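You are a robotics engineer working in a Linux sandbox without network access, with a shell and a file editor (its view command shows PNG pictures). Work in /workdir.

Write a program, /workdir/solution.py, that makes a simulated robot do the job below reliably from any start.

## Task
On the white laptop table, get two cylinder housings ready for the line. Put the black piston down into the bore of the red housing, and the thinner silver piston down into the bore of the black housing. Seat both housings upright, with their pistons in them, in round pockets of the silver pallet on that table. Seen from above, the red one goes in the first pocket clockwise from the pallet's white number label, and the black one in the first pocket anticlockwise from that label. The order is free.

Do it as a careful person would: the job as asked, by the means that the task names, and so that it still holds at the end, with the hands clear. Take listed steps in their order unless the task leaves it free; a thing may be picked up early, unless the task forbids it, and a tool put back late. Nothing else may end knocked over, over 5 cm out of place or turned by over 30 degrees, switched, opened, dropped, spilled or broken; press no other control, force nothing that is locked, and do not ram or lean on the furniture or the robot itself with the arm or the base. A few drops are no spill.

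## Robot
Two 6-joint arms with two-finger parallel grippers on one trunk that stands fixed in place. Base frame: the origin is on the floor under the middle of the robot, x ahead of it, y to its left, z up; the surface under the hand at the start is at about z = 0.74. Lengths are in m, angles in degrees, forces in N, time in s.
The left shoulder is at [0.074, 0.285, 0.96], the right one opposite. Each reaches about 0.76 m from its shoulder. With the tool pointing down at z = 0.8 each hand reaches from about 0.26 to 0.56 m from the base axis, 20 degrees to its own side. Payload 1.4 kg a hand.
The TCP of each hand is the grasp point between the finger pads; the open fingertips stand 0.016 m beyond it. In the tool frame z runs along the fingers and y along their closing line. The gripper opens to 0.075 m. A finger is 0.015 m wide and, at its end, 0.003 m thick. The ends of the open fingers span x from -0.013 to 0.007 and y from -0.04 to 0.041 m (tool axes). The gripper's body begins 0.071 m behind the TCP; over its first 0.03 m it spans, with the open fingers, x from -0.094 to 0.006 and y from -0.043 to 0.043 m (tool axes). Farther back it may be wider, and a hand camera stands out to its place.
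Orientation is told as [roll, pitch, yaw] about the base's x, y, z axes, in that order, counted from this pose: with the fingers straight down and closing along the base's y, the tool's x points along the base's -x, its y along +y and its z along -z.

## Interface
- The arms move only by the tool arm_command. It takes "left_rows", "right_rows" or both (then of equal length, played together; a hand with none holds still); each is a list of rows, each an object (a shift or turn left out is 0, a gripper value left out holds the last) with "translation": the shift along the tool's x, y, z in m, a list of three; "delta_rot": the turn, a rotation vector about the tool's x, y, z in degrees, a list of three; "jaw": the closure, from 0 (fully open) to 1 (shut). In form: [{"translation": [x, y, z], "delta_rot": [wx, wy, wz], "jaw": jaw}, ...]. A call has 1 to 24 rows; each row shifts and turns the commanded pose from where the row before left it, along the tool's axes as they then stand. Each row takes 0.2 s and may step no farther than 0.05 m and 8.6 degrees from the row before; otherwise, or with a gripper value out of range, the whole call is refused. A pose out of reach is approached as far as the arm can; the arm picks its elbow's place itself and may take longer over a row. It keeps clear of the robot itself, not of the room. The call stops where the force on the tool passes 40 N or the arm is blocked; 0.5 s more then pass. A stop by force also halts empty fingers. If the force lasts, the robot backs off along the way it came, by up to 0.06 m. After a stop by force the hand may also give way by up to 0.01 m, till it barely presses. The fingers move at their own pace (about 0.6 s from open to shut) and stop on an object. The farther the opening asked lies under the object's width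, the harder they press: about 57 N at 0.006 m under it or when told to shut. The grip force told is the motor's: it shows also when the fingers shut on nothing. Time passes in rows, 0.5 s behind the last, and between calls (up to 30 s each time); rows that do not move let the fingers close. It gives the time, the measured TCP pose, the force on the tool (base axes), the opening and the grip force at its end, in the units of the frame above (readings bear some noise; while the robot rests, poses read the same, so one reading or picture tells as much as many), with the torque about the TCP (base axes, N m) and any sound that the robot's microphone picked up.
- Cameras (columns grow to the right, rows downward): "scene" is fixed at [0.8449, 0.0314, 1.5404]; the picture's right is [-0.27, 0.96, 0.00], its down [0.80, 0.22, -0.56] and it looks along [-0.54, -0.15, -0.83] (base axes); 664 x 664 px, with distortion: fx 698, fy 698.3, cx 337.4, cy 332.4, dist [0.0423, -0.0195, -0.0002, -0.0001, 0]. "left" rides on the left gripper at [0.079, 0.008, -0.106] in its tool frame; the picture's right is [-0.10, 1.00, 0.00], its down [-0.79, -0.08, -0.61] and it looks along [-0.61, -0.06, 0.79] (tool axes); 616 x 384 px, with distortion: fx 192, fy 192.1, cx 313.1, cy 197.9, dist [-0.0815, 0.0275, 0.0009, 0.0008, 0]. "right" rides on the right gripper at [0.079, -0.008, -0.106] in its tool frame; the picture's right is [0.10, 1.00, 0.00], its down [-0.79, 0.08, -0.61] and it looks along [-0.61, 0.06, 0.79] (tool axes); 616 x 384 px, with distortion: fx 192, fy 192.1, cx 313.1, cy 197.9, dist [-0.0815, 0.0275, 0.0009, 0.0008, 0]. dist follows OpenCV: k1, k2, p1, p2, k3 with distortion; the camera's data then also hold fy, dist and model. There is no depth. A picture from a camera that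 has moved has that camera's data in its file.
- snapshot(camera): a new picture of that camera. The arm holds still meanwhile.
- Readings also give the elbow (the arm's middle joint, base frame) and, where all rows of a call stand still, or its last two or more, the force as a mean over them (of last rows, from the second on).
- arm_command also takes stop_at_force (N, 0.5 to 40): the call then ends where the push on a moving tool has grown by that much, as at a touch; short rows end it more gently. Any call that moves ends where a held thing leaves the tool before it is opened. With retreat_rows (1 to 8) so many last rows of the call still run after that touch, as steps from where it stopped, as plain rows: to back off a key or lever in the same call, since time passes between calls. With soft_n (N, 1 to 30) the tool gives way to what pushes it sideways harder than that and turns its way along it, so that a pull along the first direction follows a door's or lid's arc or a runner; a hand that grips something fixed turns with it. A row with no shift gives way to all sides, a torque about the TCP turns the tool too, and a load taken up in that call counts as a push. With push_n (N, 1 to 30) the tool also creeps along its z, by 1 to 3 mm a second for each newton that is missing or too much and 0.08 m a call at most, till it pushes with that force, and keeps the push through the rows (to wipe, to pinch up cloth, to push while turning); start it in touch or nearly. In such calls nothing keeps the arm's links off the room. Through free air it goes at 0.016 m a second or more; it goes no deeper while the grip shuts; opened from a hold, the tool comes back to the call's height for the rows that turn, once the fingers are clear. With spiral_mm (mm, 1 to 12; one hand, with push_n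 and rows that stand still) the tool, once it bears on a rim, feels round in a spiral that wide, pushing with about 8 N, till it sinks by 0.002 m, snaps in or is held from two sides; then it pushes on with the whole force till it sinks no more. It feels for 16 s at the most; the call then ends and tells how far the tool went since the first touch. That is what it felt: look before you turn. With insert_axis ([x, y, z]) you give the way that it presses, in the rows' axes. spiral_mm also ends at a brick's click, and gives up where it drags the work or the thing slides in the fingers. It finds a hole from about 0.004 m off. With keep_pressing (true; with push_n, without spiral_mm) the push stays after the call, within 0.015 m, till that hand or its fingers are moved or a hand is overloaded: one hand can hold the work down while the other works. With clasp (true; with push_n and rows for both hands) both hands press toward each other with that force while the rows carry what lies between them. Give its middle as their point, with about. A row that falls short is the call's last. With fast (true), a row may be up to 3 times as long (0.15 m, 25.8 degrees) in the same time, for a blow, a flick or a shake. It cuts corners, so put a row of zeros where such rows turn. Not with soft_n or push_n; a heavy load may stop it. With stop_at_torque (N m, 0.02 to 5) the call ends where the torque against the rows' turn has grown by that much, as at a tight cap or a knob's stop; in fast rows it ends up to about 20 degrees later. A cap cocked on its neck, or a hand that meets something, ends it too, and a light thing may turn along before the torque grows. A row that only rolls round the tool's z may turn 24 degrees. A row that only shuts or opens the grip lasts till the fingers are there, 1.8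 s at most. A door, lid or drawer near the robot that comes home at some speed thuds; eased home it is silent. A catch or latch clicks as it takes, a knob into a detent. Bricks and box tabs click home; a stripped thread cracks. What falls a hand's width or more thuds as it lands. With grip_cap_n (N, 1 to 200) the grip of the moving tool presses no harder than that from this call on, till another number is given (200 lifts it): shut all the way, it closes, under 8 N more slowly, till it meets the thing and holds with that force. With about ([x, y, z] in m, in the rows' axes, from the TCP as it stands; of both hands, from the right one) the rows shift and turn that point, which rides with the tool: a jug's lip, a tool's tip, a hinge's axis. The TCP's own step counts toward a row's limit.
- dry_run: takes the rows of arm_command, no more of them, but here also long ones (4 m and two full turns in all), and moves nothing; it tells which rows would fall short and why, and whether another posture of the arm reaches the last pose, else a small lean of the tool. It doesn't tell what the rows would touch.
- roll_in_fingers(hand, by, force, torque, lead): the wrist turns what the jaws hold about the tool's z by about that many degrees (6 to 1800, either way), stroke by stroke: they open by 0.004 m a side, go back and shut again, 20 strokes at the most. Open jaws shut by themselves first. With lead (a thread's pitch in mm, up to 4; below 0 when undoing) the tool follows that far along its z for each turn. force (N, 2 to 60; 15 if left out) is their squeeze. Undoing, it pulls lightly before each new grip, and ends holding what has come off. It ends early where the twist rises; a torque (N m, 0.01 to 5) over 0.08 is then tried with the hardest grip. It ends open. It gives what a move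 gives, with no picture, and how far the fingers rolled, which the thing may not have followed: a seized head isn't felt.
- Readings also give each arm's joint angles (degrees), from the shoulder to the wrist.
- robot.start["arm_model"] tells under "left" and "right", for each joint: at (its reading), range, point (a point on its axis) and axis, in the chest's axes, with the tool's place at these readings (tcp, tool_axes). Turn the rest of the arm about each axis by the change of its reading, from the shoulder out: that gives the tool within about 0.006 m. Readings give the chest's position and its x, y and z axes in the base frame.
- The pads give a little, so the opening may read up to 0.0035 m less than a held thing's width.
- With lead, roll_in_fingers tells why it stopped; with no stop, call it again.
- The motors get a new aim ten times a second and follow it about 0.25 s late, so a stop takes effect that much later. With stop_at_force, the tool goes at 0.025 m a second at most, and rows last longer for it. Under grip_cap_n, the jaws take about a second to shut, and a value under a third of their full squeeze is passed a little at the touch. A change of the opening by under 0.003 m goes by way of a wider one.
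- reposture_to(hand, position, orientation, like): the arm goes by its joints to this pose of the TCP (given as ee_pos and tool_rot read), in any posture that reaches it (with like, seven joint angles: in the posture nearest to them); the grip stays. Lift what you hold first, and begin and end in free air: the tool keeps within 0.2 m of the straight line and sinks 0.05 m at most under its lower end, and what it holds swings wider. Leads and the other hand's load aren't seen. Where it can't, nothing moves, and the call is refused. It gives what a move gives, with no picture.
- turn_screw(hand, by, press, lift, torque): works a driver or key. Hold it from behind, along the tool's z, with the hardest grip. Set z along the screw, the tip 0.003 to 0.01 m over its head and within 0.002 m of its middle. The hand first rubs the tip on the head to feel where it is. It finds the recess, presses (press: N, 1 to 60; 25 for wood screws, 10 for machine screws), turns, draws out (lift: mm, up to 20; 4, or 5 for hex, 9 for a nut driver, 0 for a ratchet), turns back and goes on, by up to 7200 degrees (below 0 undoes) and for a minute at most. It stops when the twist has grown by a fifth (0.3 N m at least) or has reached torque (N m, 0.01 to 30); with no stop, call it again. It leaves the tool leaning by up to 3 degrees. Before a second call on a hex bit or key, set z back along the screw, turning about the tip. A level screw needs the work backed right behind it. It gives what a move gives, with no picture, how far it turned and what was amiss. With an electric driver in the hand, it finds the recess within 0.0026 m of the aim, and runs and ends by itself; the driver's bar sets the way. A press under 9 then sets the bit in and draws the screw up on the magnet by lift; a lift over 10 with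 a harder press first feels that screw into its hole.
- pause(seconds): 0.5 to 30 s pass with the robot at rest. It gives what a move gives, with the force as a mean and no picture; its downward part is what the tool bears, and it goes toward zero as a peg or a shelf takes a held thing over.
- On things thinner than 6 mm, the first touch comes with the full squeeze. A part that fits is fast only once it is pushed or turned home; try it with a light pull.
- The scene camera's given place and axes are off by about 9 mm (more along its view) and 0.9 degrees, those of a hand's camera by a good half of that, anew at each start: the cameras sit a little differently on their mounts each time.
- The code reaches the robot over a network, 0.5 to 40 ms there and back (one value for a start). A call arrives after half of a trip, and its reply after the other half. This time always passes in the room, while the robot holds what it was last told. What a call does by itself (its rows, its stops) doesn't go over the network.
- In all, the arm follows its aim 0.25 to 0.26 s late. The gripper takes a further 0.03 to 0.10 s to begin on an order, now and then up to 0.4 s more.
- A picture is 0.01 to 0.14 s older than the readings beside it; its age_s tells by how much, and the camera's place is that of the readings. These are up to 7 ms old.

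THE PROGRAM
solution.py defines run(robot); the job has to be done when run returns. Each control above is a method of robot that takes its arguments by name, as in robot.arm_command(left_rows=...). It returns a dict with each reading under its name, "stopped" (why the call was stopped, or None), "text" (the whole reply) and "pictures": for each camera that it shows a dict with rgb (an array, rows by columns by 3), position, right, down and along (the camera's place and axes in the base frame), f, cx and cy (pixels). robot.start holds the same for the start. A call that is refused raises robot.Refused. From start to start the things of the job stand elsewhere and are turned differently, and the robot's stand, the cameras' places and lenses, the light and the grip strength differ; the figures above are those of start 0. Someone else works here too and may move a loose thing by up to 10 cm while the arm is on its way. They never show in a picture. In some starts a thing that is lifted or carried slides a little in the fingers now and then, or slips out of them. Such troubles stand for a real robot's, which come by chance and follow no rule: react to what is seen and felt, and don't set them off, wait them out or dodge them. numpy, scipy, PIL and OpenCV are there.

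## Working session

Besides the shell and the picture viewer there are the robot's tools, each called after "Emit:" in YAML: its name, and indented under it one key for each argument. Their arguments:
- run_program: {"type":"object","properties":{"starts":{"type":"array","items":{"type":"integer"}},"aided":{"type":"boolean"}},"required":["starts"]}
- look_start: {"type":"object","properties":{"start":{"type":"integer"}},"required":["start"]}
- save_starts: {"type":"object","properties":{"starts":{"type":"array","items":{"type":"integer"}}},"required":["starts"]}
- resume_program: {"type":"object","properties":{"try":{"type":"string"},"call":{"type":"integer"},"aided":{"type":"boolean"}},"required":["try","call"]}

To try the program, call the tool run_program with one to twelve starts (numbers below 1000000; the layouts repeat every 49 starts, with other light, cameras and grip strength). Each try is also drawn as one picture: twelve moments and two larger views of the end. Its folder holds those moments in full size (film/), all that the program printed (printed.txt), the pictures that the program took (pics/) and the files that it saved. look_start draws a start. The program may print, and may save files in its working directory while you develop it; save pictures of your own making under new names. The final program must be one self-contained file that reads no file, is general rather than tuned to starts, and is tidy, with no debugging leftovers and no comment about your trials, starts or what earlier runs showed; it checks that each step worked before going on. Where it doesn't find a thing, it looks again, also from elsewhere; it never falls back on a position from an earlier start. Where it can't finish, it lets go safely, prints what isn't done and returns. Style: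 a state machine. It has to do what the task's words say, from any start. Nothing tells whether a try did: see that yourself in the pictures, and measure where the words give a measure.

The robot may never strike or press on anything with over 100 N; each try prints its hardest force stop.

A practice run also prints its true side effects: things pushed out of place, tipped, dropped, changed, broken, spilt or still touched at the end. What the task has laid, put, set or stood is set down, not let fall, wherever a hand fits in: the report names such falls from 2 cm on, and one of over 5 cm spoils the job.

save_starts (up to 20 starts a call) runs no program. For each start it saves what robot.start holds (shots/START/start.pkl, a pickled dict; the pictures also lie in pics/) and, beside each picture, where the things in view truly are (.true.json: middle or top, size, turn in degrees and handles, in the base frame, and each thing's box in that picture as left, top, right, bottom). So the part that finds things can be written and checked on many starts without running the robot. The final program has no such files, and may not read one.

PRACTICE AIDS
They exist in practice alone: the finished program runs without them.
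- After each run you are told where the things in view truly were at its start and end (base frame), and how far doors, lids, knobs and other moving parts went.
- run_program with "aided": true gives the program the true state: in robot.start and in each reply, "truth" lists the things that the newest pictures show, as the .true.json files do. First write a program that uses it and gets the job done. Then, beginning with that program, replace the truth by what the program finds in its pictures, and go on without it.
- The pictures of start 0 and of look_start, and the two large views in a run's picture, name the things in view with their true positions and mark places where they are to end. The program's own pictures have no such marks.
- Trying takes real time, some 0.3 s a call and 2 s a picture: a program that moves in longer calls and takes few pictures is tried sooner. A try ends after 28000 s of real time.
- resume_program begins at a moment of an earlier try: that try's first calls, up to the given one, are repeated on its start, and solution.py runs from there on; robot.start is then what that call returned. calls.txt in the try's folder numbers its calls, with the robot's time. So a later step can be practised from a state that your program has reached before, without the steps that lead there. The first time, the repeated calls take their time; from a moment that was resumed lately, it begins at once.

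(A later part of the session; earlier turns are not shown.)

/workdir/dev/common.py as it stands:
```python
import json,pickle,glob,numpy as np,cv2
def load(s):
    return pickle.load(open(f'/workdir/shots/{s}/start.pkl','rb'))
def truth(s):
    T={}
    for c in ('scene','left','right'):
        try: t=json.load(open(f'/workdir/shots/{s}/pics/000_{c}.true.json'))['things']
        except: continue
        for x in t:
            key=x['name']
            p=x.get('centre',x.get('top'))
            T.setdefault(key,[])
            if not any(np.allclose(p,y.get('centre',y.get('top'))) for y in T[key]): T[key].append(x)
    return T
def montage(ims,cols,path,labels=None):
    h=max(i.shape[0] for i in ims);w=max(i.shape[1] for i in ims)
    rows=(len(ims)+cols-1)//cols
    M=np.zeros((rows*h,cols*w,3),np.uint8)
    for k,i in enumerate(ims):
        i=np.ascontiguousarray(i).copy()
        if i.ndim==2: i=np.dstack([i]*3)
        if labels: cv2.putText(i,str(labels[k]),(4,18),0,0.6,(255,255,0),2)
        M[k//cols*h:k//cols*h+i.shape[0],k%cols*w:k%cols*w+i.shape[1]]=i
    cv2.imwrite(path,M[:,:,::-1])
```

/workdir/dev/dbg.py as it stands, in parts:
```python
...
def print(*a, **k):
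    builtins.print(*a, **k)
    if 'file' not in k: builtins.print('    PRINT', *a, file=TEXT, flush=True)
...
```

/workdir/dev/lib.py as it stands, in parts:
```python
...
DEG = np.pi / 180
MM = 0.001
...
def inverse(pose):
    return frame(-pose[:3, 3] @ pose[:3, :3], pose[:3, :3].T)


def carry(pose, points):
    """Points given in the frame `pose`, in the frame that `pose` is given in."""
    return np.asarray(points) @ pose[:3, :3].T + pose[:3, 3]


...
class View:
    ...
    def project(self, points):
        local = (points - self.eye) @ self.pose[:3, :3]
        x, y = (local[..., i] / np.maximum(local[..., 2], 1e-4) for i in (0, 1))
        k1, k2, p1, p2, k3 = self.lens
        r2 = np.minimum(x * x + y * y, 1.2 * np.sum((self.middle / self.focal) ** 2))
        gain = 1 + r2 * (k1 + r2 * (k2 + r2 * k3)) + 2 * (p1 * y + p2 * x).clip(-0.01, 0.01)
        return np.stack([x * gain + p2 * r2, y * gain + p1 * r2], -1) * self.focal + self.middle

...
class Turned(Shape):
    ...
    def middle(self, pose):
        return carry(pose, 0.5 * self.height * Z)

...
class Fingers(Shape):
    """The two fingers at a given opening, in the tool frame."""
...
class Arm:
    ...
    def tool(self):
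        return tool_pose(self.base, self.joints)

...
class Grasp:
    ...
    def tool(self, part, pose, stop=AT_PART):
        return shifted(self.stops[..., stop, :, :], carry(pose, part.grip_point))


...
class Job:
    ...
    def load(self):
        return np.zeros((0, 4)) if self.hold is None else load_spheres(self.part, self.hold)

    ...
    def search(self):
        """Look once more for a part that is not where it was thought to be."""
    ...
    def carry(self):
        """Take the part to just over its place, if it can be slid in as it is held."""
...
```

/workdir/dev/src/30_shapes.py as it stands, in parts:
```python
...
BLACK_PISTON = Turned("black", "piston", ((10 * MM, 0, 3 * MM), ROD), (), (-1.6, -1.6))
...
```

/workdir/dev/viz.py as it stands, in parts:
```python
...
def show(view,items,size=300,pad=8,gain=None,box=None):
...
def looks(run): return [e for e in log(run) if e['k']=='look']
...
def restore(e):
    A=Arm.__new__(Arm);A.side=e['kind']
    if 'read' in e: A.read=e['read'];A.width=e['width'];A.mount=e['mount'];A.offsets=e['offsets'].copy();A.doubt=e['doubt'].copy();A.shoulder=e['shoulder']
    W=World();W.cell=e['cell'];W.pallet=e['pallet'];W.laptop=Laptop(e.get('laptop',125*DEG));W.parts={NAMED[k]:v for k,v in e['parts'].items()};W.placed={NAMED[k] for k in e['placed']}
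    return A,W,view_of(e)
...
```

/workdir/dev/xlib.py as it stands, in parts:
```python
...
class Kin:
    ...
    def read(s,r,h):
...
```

```bash
cd /workdir/dev; cat src/65_watch.py; cat src/55_world.py
```

```text
# ---------------------------------------------------------------- keeping track

PALLET_SUPPORT = 0.45
PALLET_NOISE = [0.5 * MM] * 3 + [0.15 * DEG] * 3
PART_NOISE = [1 * MM] * 6
LAPTOP_NOISE = [5 * MM] * 2 + [1 * MM] * 4
ARM_ERROR = 12 * MM                             # the most by which a thing seems to move from one posture to another
HEIGHT, PLACE, HEIGHT_AND_TILT, WHOLE_POSE = [2], [0, 1, 2], [2, 3, 4], [0, 1, 2, 3, 4, 5]
SURE, LIKELY, POSSIBLE = 0.82, 0.68, 0.55       # merits of a part's fit


def discover(view, world, part, centre, half, least):
    """Look for a part within `half` of a place, on all that it might rest on; whether it has the least merit."""
    solids = world.obstacles([part])
    taken = [(other.middle(pose), other.radius + 4 * MM) for other, pose in world.parts.items()
             if other not in world.placed | {part}]
    taken += [(place, 15 * MM) for place in world.false_finds[part] if least < SURE]

    def possible(place, floor):
        return (world.floor_at(place) == floor and view.scale(place) * part.radius > 4.8
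                and all(length((place - middle)[:2]) > size for middle, size in taken)
                and screened(solids, view.eye, np.r_[place[:2], floor + part.height], 0) == 0)

    found, housing = None, world.housing_for.get(part)
    for floor in FLOORS:
        if floor != TABLE_Z and part not in world.handled:
            least = max(least, SURE)
        if floor != HOUSING_TOP_Z:
            fit = search_part(view, part, centre, half, floor, functools.partial(possible, floor=floor))
        elif housing in world.placed:
            fit = fit_resting(view, part.perched, [world.seat(housing)[:3, 3]], 16 * MM, floor - 2 * MM)
        else:
            continue
        if fit and fit.merit > least and possible(part.middle(fit.pose), floor):
            found, least = come_to_rest(part, fit.pose, fit.covariance, floor), fit.merit + 0.05
        if found is not None and least > 0.95:
            break
    if found is not None:
        world.parts[part] = found
        world.ends_told.discard(part)
    return found is not None


def come_to_rest(part, pose, covariance, floor):
    """A fitted pose brought onto its floor, mostly along the line of sight, where the fit is least sure."""
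    pose = shifted(pose, covariance[:3, 2] / (covariance[2, 2] + PART_NOISE[2] ** 2) * (floor - part.lowest(pose)))
    upright = abs(pose[2, 2]) > np.cos(8 * DEG)
    return part.resting(part.middle(pose), np.sign(pose[2, 2]) * Z if upright else pose[:3, 2], floor)


def lodged(piston, sights):
    """How far off its place a piston's end is, if (view, seat) pairs show it stuck aslant in the bore; else None."""
    shifts = grid(span(14 * MM, MM), span(14 * MM, MM), np.arange(-3, 26) * MM)
    scores = np.mean([shift_scores(view, RodEnd(piston), seat, shifts) for view, seat in sights], 0)
    shift = shifts[scores.argmax()]
    return shift if scores.max() > 8.5 and 1.5 * MM < shift[2] < 17 * MM else None


class Observer:
    """Brings the world and an arm's offsets up to date from that arm's pictures."""

    def __init__(self, arm, world):
        self.arm, self.world = arm, world

    def pallet(self, view, held=()):
        """Whether the pallet shows within a finger's width of where it was."""
        clear = view.without([*self.world.on_pallet().items(), *held])
        shifts = grid(span(15 * MM, MM), span(15 * MM, MM), span(5 * MM, 5 * MM))
        turned = self.world.pallet @ frame(rotation=turns(Z, span(3 * DEG, 3 * DEG)))
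        guesses = [best_shift(clear, Pallet, guess, shifts)[0] for guess in turned]
        fit = max((fit_outline(clear, Pallet, guess, [5 * MM] * 3 + [1.5 * DEG] * 3, reach=3) for guess in guesses),
                  key=lambda fit: fit.evidence)
        if fit.support < 0.9 * PALLET_SUPPORT or fit.evidence < 20:
            return False
        level = levelled(fit.pose, Pallet.top_z)
        self.world.move_pallet(self.arm.correct(view, fit, level, HEIGHT_AND_TILT, PALLET_NOISE))
        return True

    def laptop(self, view):
        """Place the laptop anew, if enough of its corner shows."""
        clear = view.without(self.world.parts.items())
        steps = span(18 * MM, 1.5 * MM)
        guess, _ = best_shift(clear, self.world.laptop, self.world.cell, grid(steps, steps, [0]))
        fit = fit_outline(clear, self.world.laptop, guess, [5 * MM, 5 * MM, 1.5 * MM, 0.5 * DEG, 0.5 * DEG, DEG])
        if fit.support > 0.55 and fit.evidence > 40:
            self.world.cell = levelled(fit.pose, TABLE_Z)

    def lid(self, view):
        """Whether the laptop's screen shows; if so, the laptop is placed anew, with the angle of its lid."""
        world, steps, angles = self.world, span(18 * MM, 3 * MM), np.arange(55, 136, 5) * DEG
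        shifts = grid(steps, steps, span(6 * MM, 6 * MM))
        starts = sorted((best_shift(view, Screen, lid, shifts) for lid in world.cell @ Laptop(angles).lid),
                        key=lambda start: -start[1])
        fit = max((fit_outline(view, Screen, guess, [5 * MM] * 3 + [1.5 * DEG] * 3) for guess, _ in starts[:3]),
                  key=lambda fit: fit.evidence)
        if fit.support < 0.6 or fit.seen < 0.3:
            return False
        lid = self.arm.correct(view, fit, world.cell @ world.laptop.lid, PLACE, LAPTOP_NOISE)
        world.cell = levelled(lid, TABLE_Z)
        world.laptop = Laptop(angle_between(lid[:3, 1], world.cell[:3, 1]))
        return True

    def in_front_hidden(self, view, place):
        """A copy of the view without the parts that are nearer than a place."""
        distance = length(place - view.eye) - 3 * MM
        return view.without((part, pose) for part, pose in self.world.parts.items()
                            if length(part.middle(pose) - view.eye) < distance)

    def part(self, view, part, half, anew=False, known=HEIGHT):
        """Whether a loose part shows within `half` of where it was, or None if that place is out of sight.

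        `anew` also asks how it lies. In the `known` directions, a small difference is put down to the arm.
        """
        world = self.world
        on_pallet = part in world.on_pallet()
        if on_pallet:
            self.pallet(view)
        before = world.parts[part]
        middle = part.middle(before)
        floor = world.floor_at(middle) or TABLE_Z
        may_be_sunk = on_pallet and part.kind == "housing" and before[2, 2] > 0.7
        shape = part.sunk if may_be_sunk else part.perched if floor == HOUSING_TOP_Z else part
        clear = shape.undisturbed(self.in_front_hidden(view, middle), middle)
        fit = fit_part(clear, shape, [before], half, 2 * DEG if tilt_of(before) < DEG else 6 * DEG)
        if anew and not may_be_sunk:
            fit = max(fit, fit_resting(clear, shape, [middle], half, floor), key=lambda fit: fit.merit)
        _, pixels, _ = in_picture(clear, shape.outline(carry(inverse(before), view.eye)), before)
        in_sight = clear.shows(pixels).mean() - screened(world.obstacles(), view.eye, middle, 8 * MM) > 0.6
        jump = length((part.middle(come_to_rest(part, fit.pose, fit.covariance, floor)) - middle)[:2])
        if fit.merit < (POSSIBLE if in_sight and (may_be_sunk or jump < half + 2 * MM) else SURE):
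            return False if in_sight else None
        pose = fit.pose
        if fit.merit > LIKELY and not on_pallet:
            known = known if length(part.middle(pose) - middle) < ARM_ERROR else HEIGHT
            pose = self.arm.correct(view, fit, part.resting(middle, pose[:3, 2], floor), known, PART_NOISE)
        if not may_be_sunk:
            pose = come_to_rest(part, pose, fit.covariance, floor)
        world.parts[part] = self.ends(view, part, pose) if anew and part.kind == "housing" else pose
        return True

    def ends(self, view, part, pose):
        """A housing's new pose with the open end where the picture shows it, or else where it was."""
        told, kept = right_way_up(view, part, pose), pose[:3, 2] @ self.world.parts[part][:3, 2]
        if told is not None:
            self.world.ends_told.add(part)
            return told
        if abs(kept) < 0.8:
            self.world.ends_told.discard(part)
        return pose if kept > -0.2 else end_for_end(part, pose)

    def neighbours(self, view, part):
        """Place anew the loose parts near a part, which the fingers must miss."""
        world, place = self.world, self.world.parts[part][:3, 3]
        for other, pose in list(world.parts.items()):
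            if other != part and other not in world.on_pallet() and length(pose[:3, 3] - place) < 0.12:
                fit = fit_part(view, other, [pose], 16 * MM, 2 * DEG if tilt_of(pose) < DEG else 6 * DEG)
                if fit.merit > LIKELY:
                    world.parts[other] = come_to_rest(other, fit.pose, fit.covariance, other.lowest(pose))

    def hold(self, view, part, hold):
        """The hold as the picture shows it; the part may have sunk or turned between the pads."""
        tool, shape = self.arm.tool, part.aloft
        gripped = frame(carry(hold, part.grip_point))
        closing = tool[:3, 1]
        across = unit(np.cross(closing, part.middle(tool @ hold) - view.eye))
        shifts = grid(np.arange(-4, 21) * MM, span(2 * MM, MM)) @ [closing * closing[2] - Z, across]
        turned = tool @ gripped @ frame(rotation=turns(Y, span(35 * DEG, 7 * DEG))) @ inverse(gripped) @ hold
        starts = sorted((best_shift(view, shape, guess, shifts) for guess in turned), key=lambda start: -start[1])
        guesses = [tool @ hold] + [pose for pose, _ in starts[:3]]
        axes = np.c_[across, closing, np.cross(across, closing)]
        spread = np.array([1.5 * MM, 0.5 * MM, 0.6 * MM, 0.5 * DEG, 2 * DEG, 0.5 * DEG])
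        kept, *slid = (fit_outline(view, shape, guess, spread, axes, 3) for guess in guesses)
        best = max(kept, *slid, key=lambda fit: 1.2 * fit.evidence + 3 if fit is kept else fit.evidence)
        if best.support < 0.3:
            return hold
        seen = inverse(tool) @ best.pose
        return hold_with(seen[:3, 3], lean_of(seen[:3, 2]))

    def housing(self, view, part, held=()):
        """Whether a housing may be in its pocket; where it shows well, it is placed anew."""
        clear, seat = view.without(held), self.world.seat(part)
        fit = fit_outline(clear, part.sunk, seat, [0.8 * MM] * 2 + [0.2 * MM] + [0.3 * DEG] * 3, reach=2.5)
        if fit.support > 0.3:
            self.world.parts[part] = fit.pose
        return fit.support > 0.3 or fit.seen < 0.3 or likeness(clear, part.sunk, seat) > 0.5

    def seating(self, view, part):
        """How much better a housing fits down in its pocket than otherwise, from -1 to 1, and the best other pose."""
        seat, shape = self.world.seat(part), part.sunk
        on_rim = [part.resting(seat[:3, 3] - MM * way, unit(Z + 0.115 * way), seat[2, 3])
                  for way in heading(np.arange(6) * 60 * DEG)]
        spread = [0.4 * MM] * 2 + [0.2 * MM] + [0.3 * DEG] * 3
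        down, *rivals = (fit_outline(view, shape, pose, spread, reach=2) for pose in [seat, *on_rim])
        loose = fit_part(view, shape, [shifted(seat, Pallet.pocket_depth * Z), *on_rim], 12 * MM, 4 * DEG)
        off_seat = length(loose.pose[:3, 3] - seat[:3, 3]) > 3.5 * MM or tilt_of(loose.pose) > 4 * DEG
        if off_seat and loose.merit > POSSIBLE:
            rivals.append(loose)
        rival = max(rivals, key=lambda fit: fit.evidence)
        if max(down.support, rival.support) < 0.35:
            return (0.0 if likeness(view, shape, seat) > 0.65 else -0.5), None
        return (down.evidence - rival.evidence) / max(down.evidence, rival.evidence), rival.pose

    def piston_seated(self, view, part):
        """Whether a piston's rod is as low in the bore as it can be, with nothing of its colour on the housing."""
        seat, housing = self.world.seat(part), self.world.housing_for[part]
        shifts = grid(span(MM, 0.5 * MM), span(MM, 0.5 * MM), np.arange(-3, 26) * MM)
        pose, score = best_shift(view, RodEnd(part), seat, shifts)
        radii = np.mean([radius for radius, _ in housing.rings]), housing.radius - 3.5 * MM
        face = np.vstack([ring(radius, housing.height - BORE_FLOOR, 36, 0)[:, :3] for radius in radii])
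        face = face[~part.covers(face, carry(inverse(seat), view.eye))]
        pixels = view.project(np.vstack([carry(seat, face), carry(pose, ring(3 * MM, part.height, 12, 0)[:, :3])]))
        face, end = np.split(np.log(sample(view.rgb @ RodEnd.channel, pixels) + 10) * (1 if part.shiny else -1), [-12])
        contrast = end.mean() - np.median(face)
        strays = np.mean(face - np.median(face) > 0.6 * contrast)
        return score > 8.5 and pose[2, 3] - seat[2, 3] < 5 * MM and contrast > 0.55 and strays < 0.13
# ---------------------------------------------------------------- what stands where

@dataclass
class Solid:
    """A box, or a cylinder about its z axis: the pose of its middle and its half sizes."""
    pose: np.ndarray
    half: np.ndarray
    is_round: bool = False

    def distance(self, points):
        local = np.abs((points - self.pose[:3, 3]) @ self.pose[:3, :3])
        beyond = [local[..., axis] - self.half[axis] for axis in range(3)]
        if self.is_round:
            beyond[:2] = [np.hypot(local[..., 0], local[..., 1]) - self.half[0]]
        return np.sqrt(sum(gap.clip(0) ** 2 for gap in beyond)) + np.maximum.reduce(beyond).clip(None, 0)

    def blocks(self, starts, ends):
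        """Whether the straight ways between these points pass through it; a cylinder counts as a box."""
        start, step = (starts - self.pose[:3, 3]) @ self.pose[:3, :3], (ends - starts) @ self.pose[:3, :3] + 1e-12
        near, far = np.sort([(-self.half - start) / step, (self.half - start) / step], 0)
        return np.maximum(near.max(-1), 0) < np.minimum(far.min(-1), 1)


def box(pose, low, high):
    """A box by two opposite corners, in mm in a frame."""
    low, high = np.array(low) * MM, np.array(high) * MM
    return Solid(pose @ frame((low + high) / 2), (high - low) / 2)


TABLE = box(frame(TABLE_Z * Z), (-900, -1200, -200), (1500, 1200, 0))
HOUSING_TOP_Z = Pallet.top_z - Pallet.pocket_depth + RED_HOUSING.height
FLOORS = (TABLE_Z, Pallet.top_z, HOUSING_TOP_Z, TABLE_Z + Cell.laptop_height)


class World:
    """The poses of the cell, the pallet and the parts, as far as they are known."""
    pocket_sides = {RED_HOUSING: -1, BLACK_HOUSING: 1}      # clockwise and anticlockwise from the label
    housing_for = {BLACK_PISTON: RED_HOUSING, SILVER_PISTON: BLACK_HOUSING}

    def __init__(self):
        self.cell = self.pallet = None
        self.trunk = frame()                        # the robot's base frame; the scene camera sets the world's
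        self.laptop = Laptop()
        self.parts = {}
        self.handled, self.placed = set(), set()
        self.ends_told = set()                      # housings of which it has been seen which end is open
        self.failed_grips = defaultdict(list)       # of each part, the tool's axes
        self.false_finds = defaultdict(list)        # of each part, places where it proved not to be

    def seat(self, part):
        """The pose in which a part is to end."""
        if part.kind == "housing":
            return self.pallet @ frame([*Pallet.pocket * [1, self.pocket_sides[part]], -Pallet.pocket_depth])
        housing = self.housing_for[part]
        return (self.parts[housing] if housing in self.placed else self.seat(housing)) @ frame(BORE_FLOOR * Z)

    def over_pallet(self, place):
        return self.pallet is not None and np.all(np.abs(carry(inverse(self.pallet), place)[:2]) < Pallet.half_size)

    def on_pallet(self):
        return {part: pose for part, pose in self.parts.items() if self.over_pallet(part.middle(pose))}

    def move_pallet(self, pose):
        """Take a new pose of the pallet; what stands on it goes with it."""
        pose = levelled(pose, Pallet.top_z)
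        for part, before in self.on_pallet().items():
            self.parts[part] = pose @ inverse(self.pallet) @ before
        self.pallet = pose

    def floor_at(self, place):
        """Height of what a part would stand on at a place; None off the table."""
        if self.over_pallet(place):
            seated = self.placed.intersection(self.pocket_sides)
            taken = any(length((self.seat(housing)[:3, 3] - place)[:2]) < housing.radius for housing in seated)
            return HOUSING_TOP_Z if taken else Pallet.top_z
        spot = tuple(map(float, carry(inverse(self.cell), place)[:2]))
        for area, height in ((Cell.laptop, Cell.laptop_height), (Cell.table, 0)):
            if cv2.pointPolygonTest(np.float32(area), spot, False) > 0:
                return TABLE_Z + height
        return None

    def furniture(self):
        """The laptop's base, plug and lead, the next station, and the robot's own beam, trunk and shoulders."""
        solids = [box(self.cell, (-370, -12, 0), (0, 250, 24)),
                  box(self.cell, (0, 152, 0), (36, 168, 30)),
                  box(self.cell, (445, -500, -200), (1200, 290, 85)),
                  box(self.trunk, (-60, -425, 825), (190, 425, 895)),
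                  box(self.trunk, (-60, -60, 825), (60, 60, 1400))]
        for y in (-0.3, 0.3):
            solids.append(Solid(self.trunk @ frame([0.06, y, 0.985]), np.array([0.07, 0.07, 0.095]), True))
        for start, end in zip(Cell.lead, Cell.lead[1:]):
            stretch = self.cell @ frame([*start, 0], turn(bearing(end - start) * Z))
            solids.append(box(stretch, (0, -4, 0), (length(end - start) / MM, 4, 15 if start[0] < 0.1 else 10)))
        return solids

    def screen_at(self, along):
        """The place half way up the laptop's screen that is so far from its near side."""
        return carry(self.cell @ self.laptop.lid, [-along, 0.11, 0])

    def lid_zone(self):
        """The space round and under the laptop's lid, which the hand enters only on the way to a grasp."""
        overhangs = self.laptop.angle > 100 * DEG
        return box(self.cell @ self.laptop.lid, (-370, -4, -14), (12, 262, 200 if overhangs else 14))

    def station_zone(self):
        """The space over the next station: its fittings stand in the arm's way there, but hide little."""
        return box(self.cell, (520, -500, 0), (1200, 290, 250))

    def obstacles(self, without=()):
        """All that stands on or over the table: the furniture, the laptop's lid, the pallet and the parts."""
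        solids = self.furniture()
        if Screen not in without:
            solids.append(box(self.cell @ self.laptop.lid, (-370, -4, -4), (0, 250, 7)))
        if self.pallet is not None:
            solids.append(box(self.pallet, (*-Pallet.half_size / MM, -41), (*Pallet.half_size / MM, 0)))
        for part, pose in self.parts.items():
            if part not in without:
                half = np.array([part.radius, part.radius, 0.5 * part.height])
                solids.append(Solid(pose @ frame(half[2] * Z), half, True))
        return solids


def ball(place, size):
    return place + size * np.r_[np.eye(3), -np.eye(3)]


def screened(solids, eyes, place, size=10 * MM):
    """For each eye, the share of a ball round a place that those solids hide which are not at the place itself."""
    others = [solid for solid in solids if solid.distance(place) > 3 * MM]
    return np.any([solid.blocks(ball(place, size), eyes[..., None, :]) for solid in others], 0).mean(-1)
```

View /tmp/a.png

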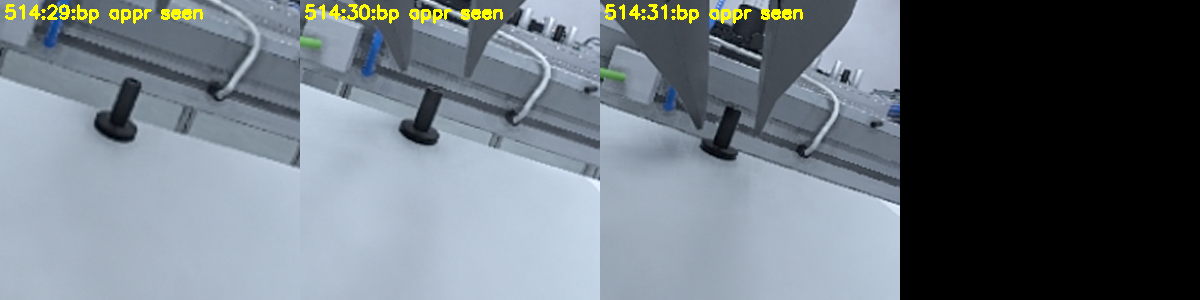

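```bash
cd /workdir/dev; grep -n "grip_point\|grip_width" src/30_shapes.py; sed -n '/^class Fingers/,/^class /p' src/30_shapes.py; sed -n '/^class Piston/,/^class /p' src/30_shapes.py; grep -n "PISTON = " src/30_shapes.py; cat > /tmp/t.py <<'E'
from viz import *
L=looks('050_start514')
for n in (29,30,31):
    e=L[n];A,W,v=restore(e)
    P=L[32]['parts']['black piston']
    H=inverse(e['tool'])@P
    print(n,'grip pt in tool',carry(H,BLACK_PISTON.grip_point)/MM,'top',carry(H,BLACK_PISTON.height*Z)/MM)
E
PYTHONPATH=. python /tmp/t.py
```

```text
75:    def grip_point(self):
79:    def grip_width(self):
class Fingers(Shape):
    """The two fingers at a given opening, in the tool frame."""
    width: float
    faint = 8.0
    # One finger, with y counted outward from its pad: three corners of its back, three of its pad.
    corners = np.array([[6.8, 2.95, 15.4], [6.9, 7.65, -11.8], [7.2, 18.1, -37.3],
                        [-2.6, 0, 17.1], [-16.8, 0, 1.6], [-32.6, 0, -22.6]]) * MM

    def placed(self, points, side):
        return (points + 0.5 * self.width * Y) * [1, side, 1]

    def outline(self, eye):
        edges = []
        for side in (-1, 1):
            corners = self.placed(self.corners, side)
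            for first, count, out in ((0, 12, 1), (1, 10, 1), (3, 5, -1), (4, 8, -1)):
                start, step = corners[first], corners[first + 1] - corners[first]
                edges.append(line(start + 0.12 * step, start + 0.85 * step, count, side * out * Y, 1))
            tip = corners[0] - side * 1.4 * MM * Y
            edges.append(line(tip - 0.3 * MM * Y, tip + 0.3 * MM * Y, 3, Z, 1))
        return np.vstack(edges)

    def hide(self, view, tool):
        """Mark in a hand camera's view what the fingers and the gripper's body cover."""
        view.hide(carry(tool, grid([-94, 6], [-43, 43], [-100, -71]) * MM))
        root = np.array([[7, 32, -66], [7, 0, -66], [-75, 0, -66], [7, 0, -12]]) * MM
        tip = np.r_[self.corners[[0, 1, 3, 4]], [[6.7 * MM, 0, 15.3 * MM], root[3]]]
        for side, block in itertools.product((-1, 1), (tip, np.r_[self.corners[[1, 2, 4, 5]], root])):
            view.hide(carry(tool, self.placed(block, side)))
        view.hidden = cv2.dilate(view.hidden, np.ones((4, 4), np.uint8))
163:BLACK_PISTON = Turned("black", "piston", ((10 * MM, 0, 3 * MM), ROD), (), (-1.6, -1.6))
164:SILVER_PISTON = Turned("silver", "piston", ((8 * MM, 0, 3 * MM), ROD), ((2.2 * MM, 1),), (-0.3, 0.03, -0.7))Traceback (most recent call last):
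  File "/tmp/t.py", line 1, in <module>
    from viz import *
  File "/workdir/dev/viz.py", line 1, in <module>
    from lib import *
  File "/workdir/dev/lib.py", line 13, in <module>
    import cv2
ModuleNotFoundError: No module named 'cv2'
```

```bash
cd /workdir/dev; cat > gs.py <<'E'
# grip statistics from debug logs
import glob,re,sys,numpy as np
rows=[]
for f in sorted(glob.glob('../runs/*/log.txt')):
    run=f.split('/')[2]
    if int(run[:3])<int(sys.argv[1]): continue
    T=open(f).read().split('\n');lean=None
    for i,l in enumerate(T):
        m=re.match(r'\s+grasp cost (\S+) lean (\S+) skew (\S+)',l)
        if m: lean=m.groups()
        m=re.match(r'\s*([\d.]+) c\d+ grip (\w+ \w+) \w w\S+ q\[(.*)\]',l)
        if m:
            q=list(map(float,m[3].split()));err=list(map(float,re.search(r'\[(.*)\]',T[i+1])[1].split()))
            nxt=[x for x in T[i+1:i+40] if re.match(r'\s*[\d.]+ c\d+ ',x)][:3]
            rows.append((run,m[1],m[2],q[2],lean,err,[x.split()[2] for x in nxt],nxt[0].split()[6] if nxt else ''))
P=[r for r in rows if 'piston' in r[2]]
print(len(rows),len(P))
for lo,hi in((0,52),(52,62),(62,80),(80,200)):
    S=[r for r in P if lo<=r[3]<hi]
    if not S: continue
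    E=np.array([r[5] for r in S])
    print(lo,hi,len(S),'fail',sum(r[6][0]!='lift' for r in S),'>2.6mm',(np.linalg.norm(E,axis=1)>2.6).sum(),E.mean(0).round(1),E.std(0).round(1))
for r in rows:
    if r[6][0]!='lift' or 'recover' in r[6] or ('piston' in r[2] and np.linalg.norm(r[5])>3): print(*r)
E
python gs.py 27
```

```text
869 402
0 52 56 fail 11 >2.6mm 7 [-0.3  0.3 -0. ] [1.7 3.5 0.8]
52 62 34 fail 6 >2.6mm 5 [-0.2  0.  -0.1] [1.5 1.  1. ]
62 80 107 fail 2 >2.6mm 6 [-0.  -0.  -0.1] [1.5 0.9 1. ]
80 200 205 fail 1 >2.6mm 1 [ 0.2 -0.3  0.2] [1.1 0.8 0.8]
027_start149 136.0 black piston 101.0 ('0.0', '35', '0') [-4.6, -0.0, 0.1] ['lift', 'carry', 'align'] w7.3
028_start164 280.6 silver piston 59.0 ('8.0', '-16', '-6') [-2.0, -2.2, -2.4] ['examine', 'search', 'search'] w24.0
028_start164 384.0 silver piston 59.0 ('0.2', '40', '0') [-1.7, 0.2, -0.3] ['examine', 'choose', 'approach'] w24.1
028_start164 453.8 silver piston 54.0 ('1.0', '45', '0') [-1.1, 0.6, 0.7] ['examine', 'choose', 'approach'] w24.0
028_start164 506.4 silver piston 55.0 ('2.4', '45', '8') [-1.1, 0.8, -1.0] ['search', 'choose', 'approach'] w23.9
028_start165 296.4 black piston 74.0 ('0.0', '35', '0') [-7.2, -0.2, -1.4] ['lift', 'carry', 'align'] w7.1
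030_start152 327.6 silver piston 69.0 ('1.3', '20', '8') [0.9, 0.0, 1.8] ['lift', 'carry', 'recover'] w7.2
030_start164 264.2 silver piston 58.0 ('8.2', '-17', '-4') [-1.2, 0.5, 1.8] ['examine', 'search', 'search'] w23.7
031_start17 257.5 silver piston 62.0 ('16.0', '35', '-35') [-0.7, 3.3, -3.3] ['lift', 'carry', 'align'] w7.3
031_start42 242.3 silver piston 53.0 ('26.2', '40', '-45') [-3.2, 1.1, -2.9] ['examine', 'choose', 'approach'] w24.1
032_start178 263.2 black piston 36.0 ('17.2', '57', '-36') [2.3, 3.7, 0.7] ['lift', 'carry', 'align'] w7.7
033_start193 170.6 black piston 61.0 ('0.2', '50', '0') [3.0, -0.0, 0.3] ['lift', 'carry', 'align'] w7.1
033_start194 217.1 black piston 77.0 ('0.3', '50', '0') [-5.5, 0.1, 0.2] ['lift', 'carry', 'align'] w7.3
034_start17 258.7 silver piston 59.0 ('9.1', '-17', '-5') [-0.2, -0.0, -3.0] ['lift', 'carry', 'put_aside'] w7.2
034_start42 530.0 black piston 42.0 ('8.1', '55', '-16') [3.1, 1.8, 1.0] ['lift', 'carry', 'align'] w7.6
034_start43 249.5 silver piston 51.0 ('18.3', '-19', '-25') [1.1, -0.6, 0.1] ['examine', 'search', 'search'] w24.2
035_start204 182.4 silver piston 72.0 ('4.7', '40', '-16') [3.6, -2.1, 2.6] ['lift', 'carry', 'align'] w7.1
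035_start42 318.4 silver piston 90.0 ('5.3', '50', '8') [-0.2, -0.4, 0.4] ['recover', 'choose', 'approach'] w0.0
037_start220 141.5 black piston 50.0 ('3.5', '55', '-8') [5.3, 0.4, -0.2] ['lift', 'carry', 'align'] w7.2
037_start223 39.4 black housing 109.0 ('0.9', '10', '0') [0.5, -0.1, -0.5] ['lift', 'recover', 'search'] w38.8
037_start226 173.7 black piston 74.0 ('0.1', '50', '0') [-1.9, -1.2, 0.0] ['examine', 'choose', 'approach'] w23.9
037_start226 191.8 black piston 61.0 ('0.8', '50', '0') [4.3, 1.9, -0.2] ['lift', 'carry', 'align'] w7.4
038_start235 72.5 black housing 114.0 ('1.7', '-5', '0') [1.2, -0.7, -1.1] ['recover', 'choose', 'approach'] w41.0
038_start238 178.3 black piston 35.0 ('11.1', '55', '-16') [-4.7, -1.2, -0.1] ['lift', 'carry', 'align'] w7.4
038_start239 129.4 black piston 63.0 ('0.1', '45', '0') [-3.7, 0.4, -0.1] ['lift', 'carry', 'align'] w6.8
038_start240 52.1 black housing 129.0 ('2.1', '30', '0') [0.4, -0.7, -0.1] ['examine', 'choose', 'approach'] w56.4
040_start303 79.0 black housing 97.0 ('2.4', '-5', '0') [0.6, -0.9, 1.0] ['lift', 'carry', 'recover'] w39.0
040_start303 104.8 black housing 83.0 ('3.8', '-0', '0') [0.1, -0.1, -0.8] ['lift', 'carry', 'recover'] w39.3
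040_start303 133.8 black housing 71.0 ('5.8', '-15', '0') [1.2, 0.8, 1.3] ['lift', 'carry', 'recover'] w39.2
043_start136 275.1 silver piston 34.0 ('38.9', '-26', '-54') [-1.5, 1.2, 0.6] ['examine', 'choose', 'approach'] w24.2
043_start136 426.1 silver piston 32.0 ('51.2', '-26', '-54') [-3.8, 5.0, 0.5] ['give_up', 'choose', 'inspect'] w24.2
043_start185 248.1 silver housing 50.0 ('0.8', '45', '0') [-2.5, 1.0, -1.6] ['lift', 'recover', 'search'] w39.3
043_start185 336.1 silver piston 43.0 ('36.7', '-27', '-53') [-1.4, 0.1, 0.0] ['examine', 'choose', 'approach'] w24.0
043_start234 339.6 silver piston 35.0 ('40.7', '-29', '-50') [-1.7, -0.2, 1.0] ['examine', 'choose', 'search'] w24.1
043_start283 399.8 silver piston 36.0 ('41.0', '-30', '-49') [-1.4, 0.8, 0.5] ['examine', 'choose', 'approach'] w24.0
043_start38 397.0 silver piston 36.0 ('53.8', '2', '-72') [0.3, 1.4, 0.2] ['examine', 'choose', 'approach'] w23.9
043_start38 432.1 silver piston 36.0 ('54.6', '-7', '-69') [-2.0, 1.2, 0.7] ['examine', 'choose', 'approach'] w24.3
043_start38 469.6 silver piston 28.0 ('65.1', '0', '-72') [-0.6, 24.2, 1.9] ['examine', 'choose', 'approach'] w24.4
043_start87 345.8 silver piston 38.0 ('48.0', '-30', '-48') [-0.6, -1.2, 0.3] ['examine', 'choose', 'approach'] w23.9
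045_start276 55.1 black housing 116.0 ('5.4', '45', '8') [-1.5, -1.5, -0.3] ['lift', 'recover', 'search'] w39.1
045_start276 75.3 black housing 109.0 ('3.8', '45', '8') [0.5, -0.8, -0.2] ['lift', 'recover', 'search'] w39.1
046_start281 37.0 black housing 100.0 ('0.8', '5', '0') [1.8, -0.2, 0.1] ['recover', 'choose', 'approach'] w39.5
047_start289 48.6 black housing 126.0 ('2.0', '30', '-0') [-1.5, -0.2, 0.8] ['examine', 'choose', 'approach'] w56.2
050_start491 115.5 black piston 65.0 ('0.0', '40', '0') [-0.8, -1.5, -0.5] ['examine', 'search', 'choose'] w24.2
050_start514 155.8 black piston 49.0 ('4.1', '50', '-16') [-4.8, -2.0, -0.7] ['recover', 'choose', 'approach'] w0.0
```

```bash
cd /workdir/dev; sed -n 55,100p src/30_shapes.py; grep -n "^ROD" src/30_shapes.py; PYTHONPATH=.:$PYTHONPATH python /tmp/t.py
```

```text
    @property
    def perched(self):
        """A piston as it shows on top of its housing: it may lean far, and a shiny one is bright against the black."""
        shape = replace(self, tilts=(15, 35, 55, 75))
        return replace(shape, colour="bright", rings=(), shades=(1.0, 1.0)) if self.shiny else shape

    def undisturbed(self, view, place):
        """The view in which to seek it near a place: the faint silver piston is outshone by any dark thing."""
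        return view.without_dark(10 * MM * view.scale(place)) if self == SILVER_PISTON else view

    @property
    def radius(self):
        return self.cylinders[0][0]

    @property
    def height(self):
        return self.cylinders[-1][2]

    @property
    def grip_point(self):
        return (self.height - (10 * MM if self.kind == "housing" else 3 * MM)) * Z

    @property
    def grip_width(self):
        return 2 * self.cylinders[-1][0]

    @property
    def lying_tilt(self):
        (radius, _, disc_top), (top_radius, _, top) = self.cylinders[0], self.cylinders[-1]
        return 90 * DEG + np.arctan2(radius - top_radius, top - disc_top)

    def middle(self, pose):
        return carry(pose, 0.5 * self.height * Z)

    def lowest(self, pose):
        """Height of its lowest point."""
        rise = pose[2, 2]
        spread = np.sqrt(max(1 - rise ** 2, 0))
        return pose[2, 3] + min(z * rise - radius * spread for radius, *ends in self.cylinders for z in ends)

    def resting(self, place, axis, floor):
        """Its pose with the middle over a place, the axis as given and the lowest point on a floor."""
        pose = frame(np.array([*place[:2], 0]) - 0.5 * self.height * axis, upright_to(axis))
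        return shifted(pose, (floor - self.lowest(pose)) * Z)

159:ROD = (4 * MM, 3 * MM, 24 * MM)
29 grip pt in tool [17.06 -5.13 65.61] top [14.86 -5.96 63.74]
30 grip pt in tool [14.34  0.35 27.15] top [12.13 -0.49 25.31]
31 grip pt in tool [ 0.53 -1.44  7.46] top [-1.68 -2.26  5.6 ]
```

```bash
cd /workdir/dev; cat > hs.py <<'E'
# how the corrections before a grip converge
import glob,pickle,sys,numpy as np
np.set_printoptions(precision=2,suppress=True,linewidth=200)
out=[]
for f in sorted(glob.glob('../runs/*/log.pkl')):
    run=f.split('/')[2]
    if int(run[:3])<int(sys.argv[1]): continue
    try: L=pickle.load(open(f,'rb'))
    except Exception as x: print(run,x);continue
    last=None
    for i,e in enumerate(L):
        if e['k']=='look': last=i
        if e['state']=='grip' and L[i-1]['state']=='approach':
            tr=[x for x in L[:last] if x['k']=='travel'][-2:]+[x for x in L[last:i] if x['k']=='travel']
            lk={k:v for k,v in L[last].items() if k not in('rgb','view')}
            nx=[x for x in L[i:] if x['k']=='look'][:1]
            nx=nx and {k:v for k,v in nx[0].items() if k not in('rgb','view')}
            out.append(dict(run=run,part=L[last]['part'],tr=tr,look=lk,next=nx,cmds=[x for x in L[i-1:i+4] if x['k']=='cmd']))
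pickle.dump(out,open('/tmp/hs.pkl','wb'))
print(len(out))
E
time python hs.py 36; df -h /workdir | tail -1
```

```text
464
/dev/vda        252G  8.8G   73G  11% /
real	0m3.580s
user	0m0.953s
sys	0m2.166s
```

```bash
cd /workdir/dev; cat > /tmp/t.py <<'E'
from viz import *
L=looks('050_start514')
ims=[]
for n in (29,30,31):
    e=L[n];A,W,v=restore(e)
    P=L[n+1]['parts']['black piston']
    A.offsets=L[n+1]['offsets'] if n<31 else A.offsets
    v.pose=A.tool@A.mount
    ims.append(show(v,[(BLACK_PISTON,P)]+[(Fingers(A.width),A.tool)],size=400,box=[*v.project(BLACK_PISTON.middle(P)),40])[::-1,::-1].copy())
montage(ims,3,'/tmp/a.png',['29','30','31'])
D=pickle.load(open('/tmp/hs.pkl','rb'))
for d in D:
    if 'piston' in d['part'] and len(d['tr'])>3:
        print(d['run'],d['part'],'elbow',round(d['tr'][-1]['q'][2]/DEG),[round(t['short'],1) for t in d['tr']])
        if d['tr'][-1]['short']>2.5:
            for t in d['tr']: print('     ',t['q']/DEG,t['res']/DEG,t['droop']/DEG)
E
PYTHONPATH=.:$PYTHONPATH python /tmp/t.py
```

```text
036_start207 silver piston elbow 109 [np.float64(4.7), np.float64(2.2), np.float64(3.5), np.float64(1.5)]
036_start210 silver piston elbow 120 [np.float64(3.0), np.float64(2.0), np.float64(5.1), np.float64(0.9)]
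036_start212 black piston elbow 79 [np.float64(2.1), np.float64(3.5), np.float64(7.7), np.float64(3.7), np.float64(0.3)]
036_start215 black piston elbow 51 [np.float64(4.2), np.float64(1.9), np.float64(3.0), np.float64(1.7)]
036_start216 black piston elbow 95 [np.float64(2.5), np.float64(2.9), np.float64(3.8), np.float64(0.7)]
036_start217 black piston elbow 61 [np.float64(2.9), np.float64(3.6), np.float64(4.8), np.float64(1.4)]
037_start220 black piston elbow 50 [np.float64(1.6), np.float64(1.5), np.float64(7.1), np.float64(7.9), np.float64(5.3)]
      [14.   67.61 59.23 -5.85 -2.54 -7.1 ] [-0.   -0.09  0.28  0.01  0.23 -0.05] [-0.12  0.86 -1.14  0.8  -0.13  0.01]
      [13.98 76.87 45.49 -1.38 -2.46 -7.05] [-0.02 -0.41  0.52  0.08  0.09 -0.09] [-0.12  0.61 -0.82  0.85 -0.13  0.01]
      [13.85 76.06 47.85 -2.29 -2.65 -7.09] [ 0.06 -0.99  0.79 -0.4   0.18 -0.07] [-0.12  0.01 -0.35  0.61 -0.13  0.01]
      [13.91 75.22 49.45 -2.86 -2.48 -7.04] [-0.01 -0.15 -0.81  0.17  0.02 -0.12] [-0.12 -0.07 -0.83  0.61 -0.13  0.01]
      [13.84 74.9  49.6  -2.91 -2.54 -7.15] [ 0.07  0.17 -0.96  0.22  0.08 -0.01] [-0.12 -0.07 -1.41  0.61 -0.13  0.01]
037_start221 silver piston elbow 141 [np.float64(2.8), np.float64(3.0), np.float64(3.3), np.float64(0.8)]
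037_start221 black piston elbow 67 [np.float64(4.2), np.float64(4.3), np.float64(4.8), np.float64(1.2)]
037_start222 black piston elbow 108 [np.float64(2.5), np.float64(4.9), np.float64(6.4), np.float64(0.3)]
037_start224 black piston elbow 66 [np.float64(3.3), np.float64(2.1), np.float64(4.4), np.float64(4.6), np.float64(2.3)]
037_start226 black piston elbow 74 [np.float64(1.6), np.float64(5.2), np.float64(4.0), np.float64(2.2)]
037_start226 black piston elbow 61 [np.float64(8.9), np.float64(3.5), np.float64(3.4), np.float64(4.1), np.float64(4.7)]
      [  6.07  64.04  61.35  16.79 -31.85 -30.21] [-0.11 -0.58 -0.01 -0.77  0.16  0.26] [-0.09  0.08 -0.8  -0.14 -0.4  -0.16]
      [  6.19  66.52  61.89  11.5  -31.79 -30.16] [-0.07  0.06 -0.08  0.84  0.19  0.17] [-0.09  0.12 -0.8   0.36 -0.4  -0.16]
      [  6.68  67.5   59.34  13.7  -31.37 -29.95] [-0.11 -0.06  0.56 -0.2   0.02  0.21] [-0.09  0.08 -0.46  0.24 -0.4  -0.16]
      [  6.53  67.45  59.4   13.49 -31.48 -29.68] [ 0.04 -0.01  0.51  0.02  0.13 -0.06] [-0.09  0.08 -0.15  0.24 -0.4  -0.16]
      [  6.52  67.33  60.51  13.75 -31.4  -29.89] [ 0.05  0.11 -0.61 -0.25  0.05  0.15] [-0.09  0.08 -0.52  0.24 -0.4  -0.16]
037_start227 silver piston elbow 116 [np.float64(4.4), np.float64(2.3), np.float64(3.5), np.float64(2.0)]
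037_start227 black piston elbow 37 [np.float64(1.3), np.float64(2.4), np.float64(3.1), np.float64(1.3)]
037_start230 black piston elbow 118 [np.float64(3.2), np.float64(3.0), np.float64(3.7), np.float64(1.2)]
037_start230 silver piston elbow 120 [np.float64(2.9), np.float64(2.5), np.float64(4.3), np.float64(0.6)]
038_start231 black piston elbow 68 [np.float64(3.6), np.float64(2.4), np.float64(3.0), np.float64(1.9)]
038_start232 black piston elbow 63 [np.float64(5.5), np.float64(1.9), np.float64(9.3), np.float64(1.5)]
038_start233 silver piston elbow 138 [np.float64(1.3), np.float64(3.9), np.float64(5.1), np.float64(4.3), np.float64(0.7)]
038_start236 black piston elbow 92 [np.float64(1.6), np.float64(6.1), np.float64(3.0), np.float64(3.4), np.float64(1.9)]
038_start238 black piston elbow 35 [np.float64(3.0), np.float64(6.8), np.float64(5.9), np.float64(5.8), np.float64(4.9)]
      [ 20.47  72.23  52.48   0.35  -2.98 -21.24] [-0.13  0.5  -0.96  1.2  -0.12  0.  ] [-0.04  0.23 -0.38  0.22 -0.2  -0.42]
      [ 20.21  82.89  34.11   8.24  -3.21 -21.54] [ 0.03 -0.02  1.   -0.32  0.06  0.15] [-0.04  0.21  0.22  0.03 -0.2  -0.42]
      [ 20.32  82.    37.67   6.4   -3.14 -21.53] [-0.05  0.52 -2.12  1.36  0.01  0.09] [-0.04  0.21 -1.05  0.03 -0.2  -0.42]
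      [ 20.22  82.86  34.12   8.26  -3.28 -21.59] [ 0.04 -0.34  1.43 -0.5   0.15  0.16] [-0.04  0.01 -0.2  -0.27 -0.2  -0.42]
      [ 20.29  82.68  34.68   7.88  -3.22 -21.55] [-0.03 -0.17  0.88 -0.13  0.09  0.12] [-0.04  0.01  0.33 -0.35 -0.2  -0.42]
038_start238 silver piston elbow 92 [np.float64(0.8), np.float64(2.2), np.float64(3.8), np.float64(3.1), np.float64(2.5)]
      [-24.05  48.32  87.31  30.52 -49.43 -59.5 ] [-0.04  0.28 -0.34  0.41 -0.22  0.12] [ 0.01  0.25 -1.33  1.14 -0.45 -0.65]
      [-24.03  51.41  89.26  26.04 -49.61 -59.29] [ 0.2  -0.17  0.12 -0.44  0.03  0.28] [ 0.01  0.14 -1.26  0.88 -0.45 -0.65]
      [-24.92  50.65  91.47  24.08 -50.32 -59.46] [ 0.04 -0.47  0.    0.02  0.06  0.07] [ 0.04 -0.14 -1.25  0.89 -0.41 -0.65]
      [-24.82  49.81  91.6   23.81 -50.32 -59.45] [-0.06  0.38 -0.13  0.28  0.06  0.06] [ 0.04 -0.14 -1.25  0.89 -0.41 -0.65]
      [-24.98  49.82  91.58  24.28 -50.35 -59.48] [ 0.1   0.37 -0.11 -0.19  0.09  0.09] [ 0.04 -0.14 -1.25  0.89 -0.41 -0.65]
038_start239 black piston elbow 63 [np.float64(3.2), np.float64(4.2), np.float64(2.8), np.float64(2.9), np.float64(3.7)]
      [ 3.67 60.24 64.74 11.15 -0.2   2.5 ] [-0.04  0.38  0.06 -0.53 -0.23 -0.09] [-0.01  0.16 -0.96  0.2   0.05 -0.  ]
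      [ 3.77 63.94 64.43  7.37 -0.18  2.49] [ 0.04  0.21  0.28 -0.13 -0.11  0.05] [-0.01  0.29 -0.96  0.12  0.05 -0.  ]
      [ 4.05 64.05 64.44  7.25 -0.12  2.55] [-0.11  0.29 -0.17  0.22 -0.08  0.09] [-0.01  0.29 -0.96  0.12  0.05 -0.  ]
      [ 3.85 64.05 64.4   7.28 -0.29  2.48] [ 0.09  0.29 -0.13  0.19  0.09  0.16] [-0.01  0.29 -0.96  0.12  0.05 -0.  ]
      [ 4.04 64.52 63.38  7.94  0.08  2.76] [-0.1  -0.18  0.89 -0.47 -0.27 -0.13] [-0.01  0.29 -0.96  0.12  0.05 -0.  ]
038_start242 black piston elbow 60 [np.float64(2.6), np.float64(1.1), np.float64(3.3), np.float64(0.9)]
041_start249 silver piston elbow 83 [np.float64(3.0), np.float64(3.4), np.float64(3.2), np.float64(2.6), np.float64(1.0)]
041_start251 silver piston elbow 132 [np.float64(3.3), np.float64(3.9), np.float64(4.0), np.float64(2.1)]
044_start255 black piston elbow 59 [np.float64(6.2), np.float64(3.1), np.float64(8.8), np.float64(1.3)]
044_start256 silver piston elbow 115 [np.float64(6.1), np.float64(1.8), np.float64(5.7), np.float64(2.9), np.float64(2.2)]
044_start259 black piston elbow 67 [np.float64(1.2), np.float64(3.6), np.float64(2.8), np.float64(1.8)]
044_start260 black piston elbow 40 [np.float64(1.2), np.float64(1.3), np.float64(7.0), np.float64(1.3)]
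044_start263 black piston elbow 75 [np.float64(3.1), np.float64(2.1), np.float64(7.0), np.float64(0.8)]
045_start273 silver piston elbow 110 [np.float64(1.9), np.float64(2.4), np.float64(2.9), np.float64(2.8), np.float64(1.2)]
045_start275 black piston elbow 42 [np.float64(1.5), np.float64(1.6), np.float64(8.3), np.float64(1.6)]
046_start290 black piston elbow 68 [np.float64(5.1), np.float64(2.6), np.float64(4.0), np.float64(2.8), np.float64(1.7)]
046_start291 black piston elbow 61 [np.float64(1.2), np.float64(1.6), np.float64(5.0), np.float64(4.4), np.float64(2.1)]
047_start292 black piston elbow 79 [np.float64(1.4), np.float64(0.4), np.float64(6.3), np.float64(2.0)]
047_start292 silver piston elbow 111 [np.float64(4.9), np.float64(2.2), np.float64(3.9), np.float64(1.2)]
047_start293 black piston elbow 48 [np.float64(2.1), np.float64(1.1), np.float64(5.9), np.float64(4.6), np.float64(2.3)]
050_start491 black piston elbow 67 [np.float64(4.9), np.float64(1.0), np.float64(3.1), np.float64(2.3)]
050_start491 silver piston elbow 109 [np.float64(3.2), np.float64(5.8), np.float64(5.4), np.float64(3.8), np.float64(1.0)]
050_start495 silver piston elbow 68 [np.float64(2.6), np.float64(2.5), np.float64(2.6), np.float64(2.6), np.float64(2.0)]
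050_start495 black piston elbow 55 [np.float64(1.2), np.float64(3.2), np.float64(4.3), np.float64(1.3)]
050_start499 black piston elbow 81 [np.float64(5.1), np.float64(2.7), np.float64(4.8), np.float64(1.3)]
050_start505 silver piston elbow 66 [np.float64(2.3), np.float64(2.8), np.float64(2.6), np.float64(2.3)]
050_start514 black piston elbow 49 [np.float64(0.6), np.float64(2.1), np.float64(7.6), np.float64(5.8), np.float64(5.2)]
      [ 13.52  68.87  54.25   1.7   -7.8  -23.01] [-0.02 -0.01 -0.07  0.27 -0.02  0.13] [-0.15  0.1   0.46 -0.41 -0.17 -0.13]
      [ 13.26  74.26  47.92   2.68  -8.17 -23.01] [ 0.13  0.08 -0.45  0.22  0.22  0.08] [-0.15  0.15  0.19 -0.28 -0.17 -0.13]
      [ 13.06  73.98  49.34   2.03  -8.15 -23.07] [ 0.06 -0.69  0.16 -0.15 -0.02 -0.03] [-0.15 -0.27  0.29 -0.37 -0.17 -0.13]
      [ 13.16  73.64  49.8    1.62  -8.02 -23.01] [-0.04 -0.36 -0.3   0.26 -0.14 -0.09] [-0.15 -0.48  0.29 -0.37 -0.17 -0.13]
      [ 13.08  73.25  48.87   2.    -8.36 -23.15] [ 0.03  0.03  0.63 -0.12  0.2   0.05] [-0.15 -0.48  0.29 -0.37 -0.17 -0.13]
050_start521 black piston elbow 29 [np.float64(9.6), np.float64(8.7), np.float64(2.8), np.float64(0.5)]
050_start529 black piston elbow 64 [np.float64(1.6), np.float64(3.2), np.float64(4.2), np.float64(2.5), np.float64(1.3)]
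050_start534 silver piston elbow 67 [np.float64(5.8), np.float64(2.5), np.float64(4.9), np.float64(2.0)]
```

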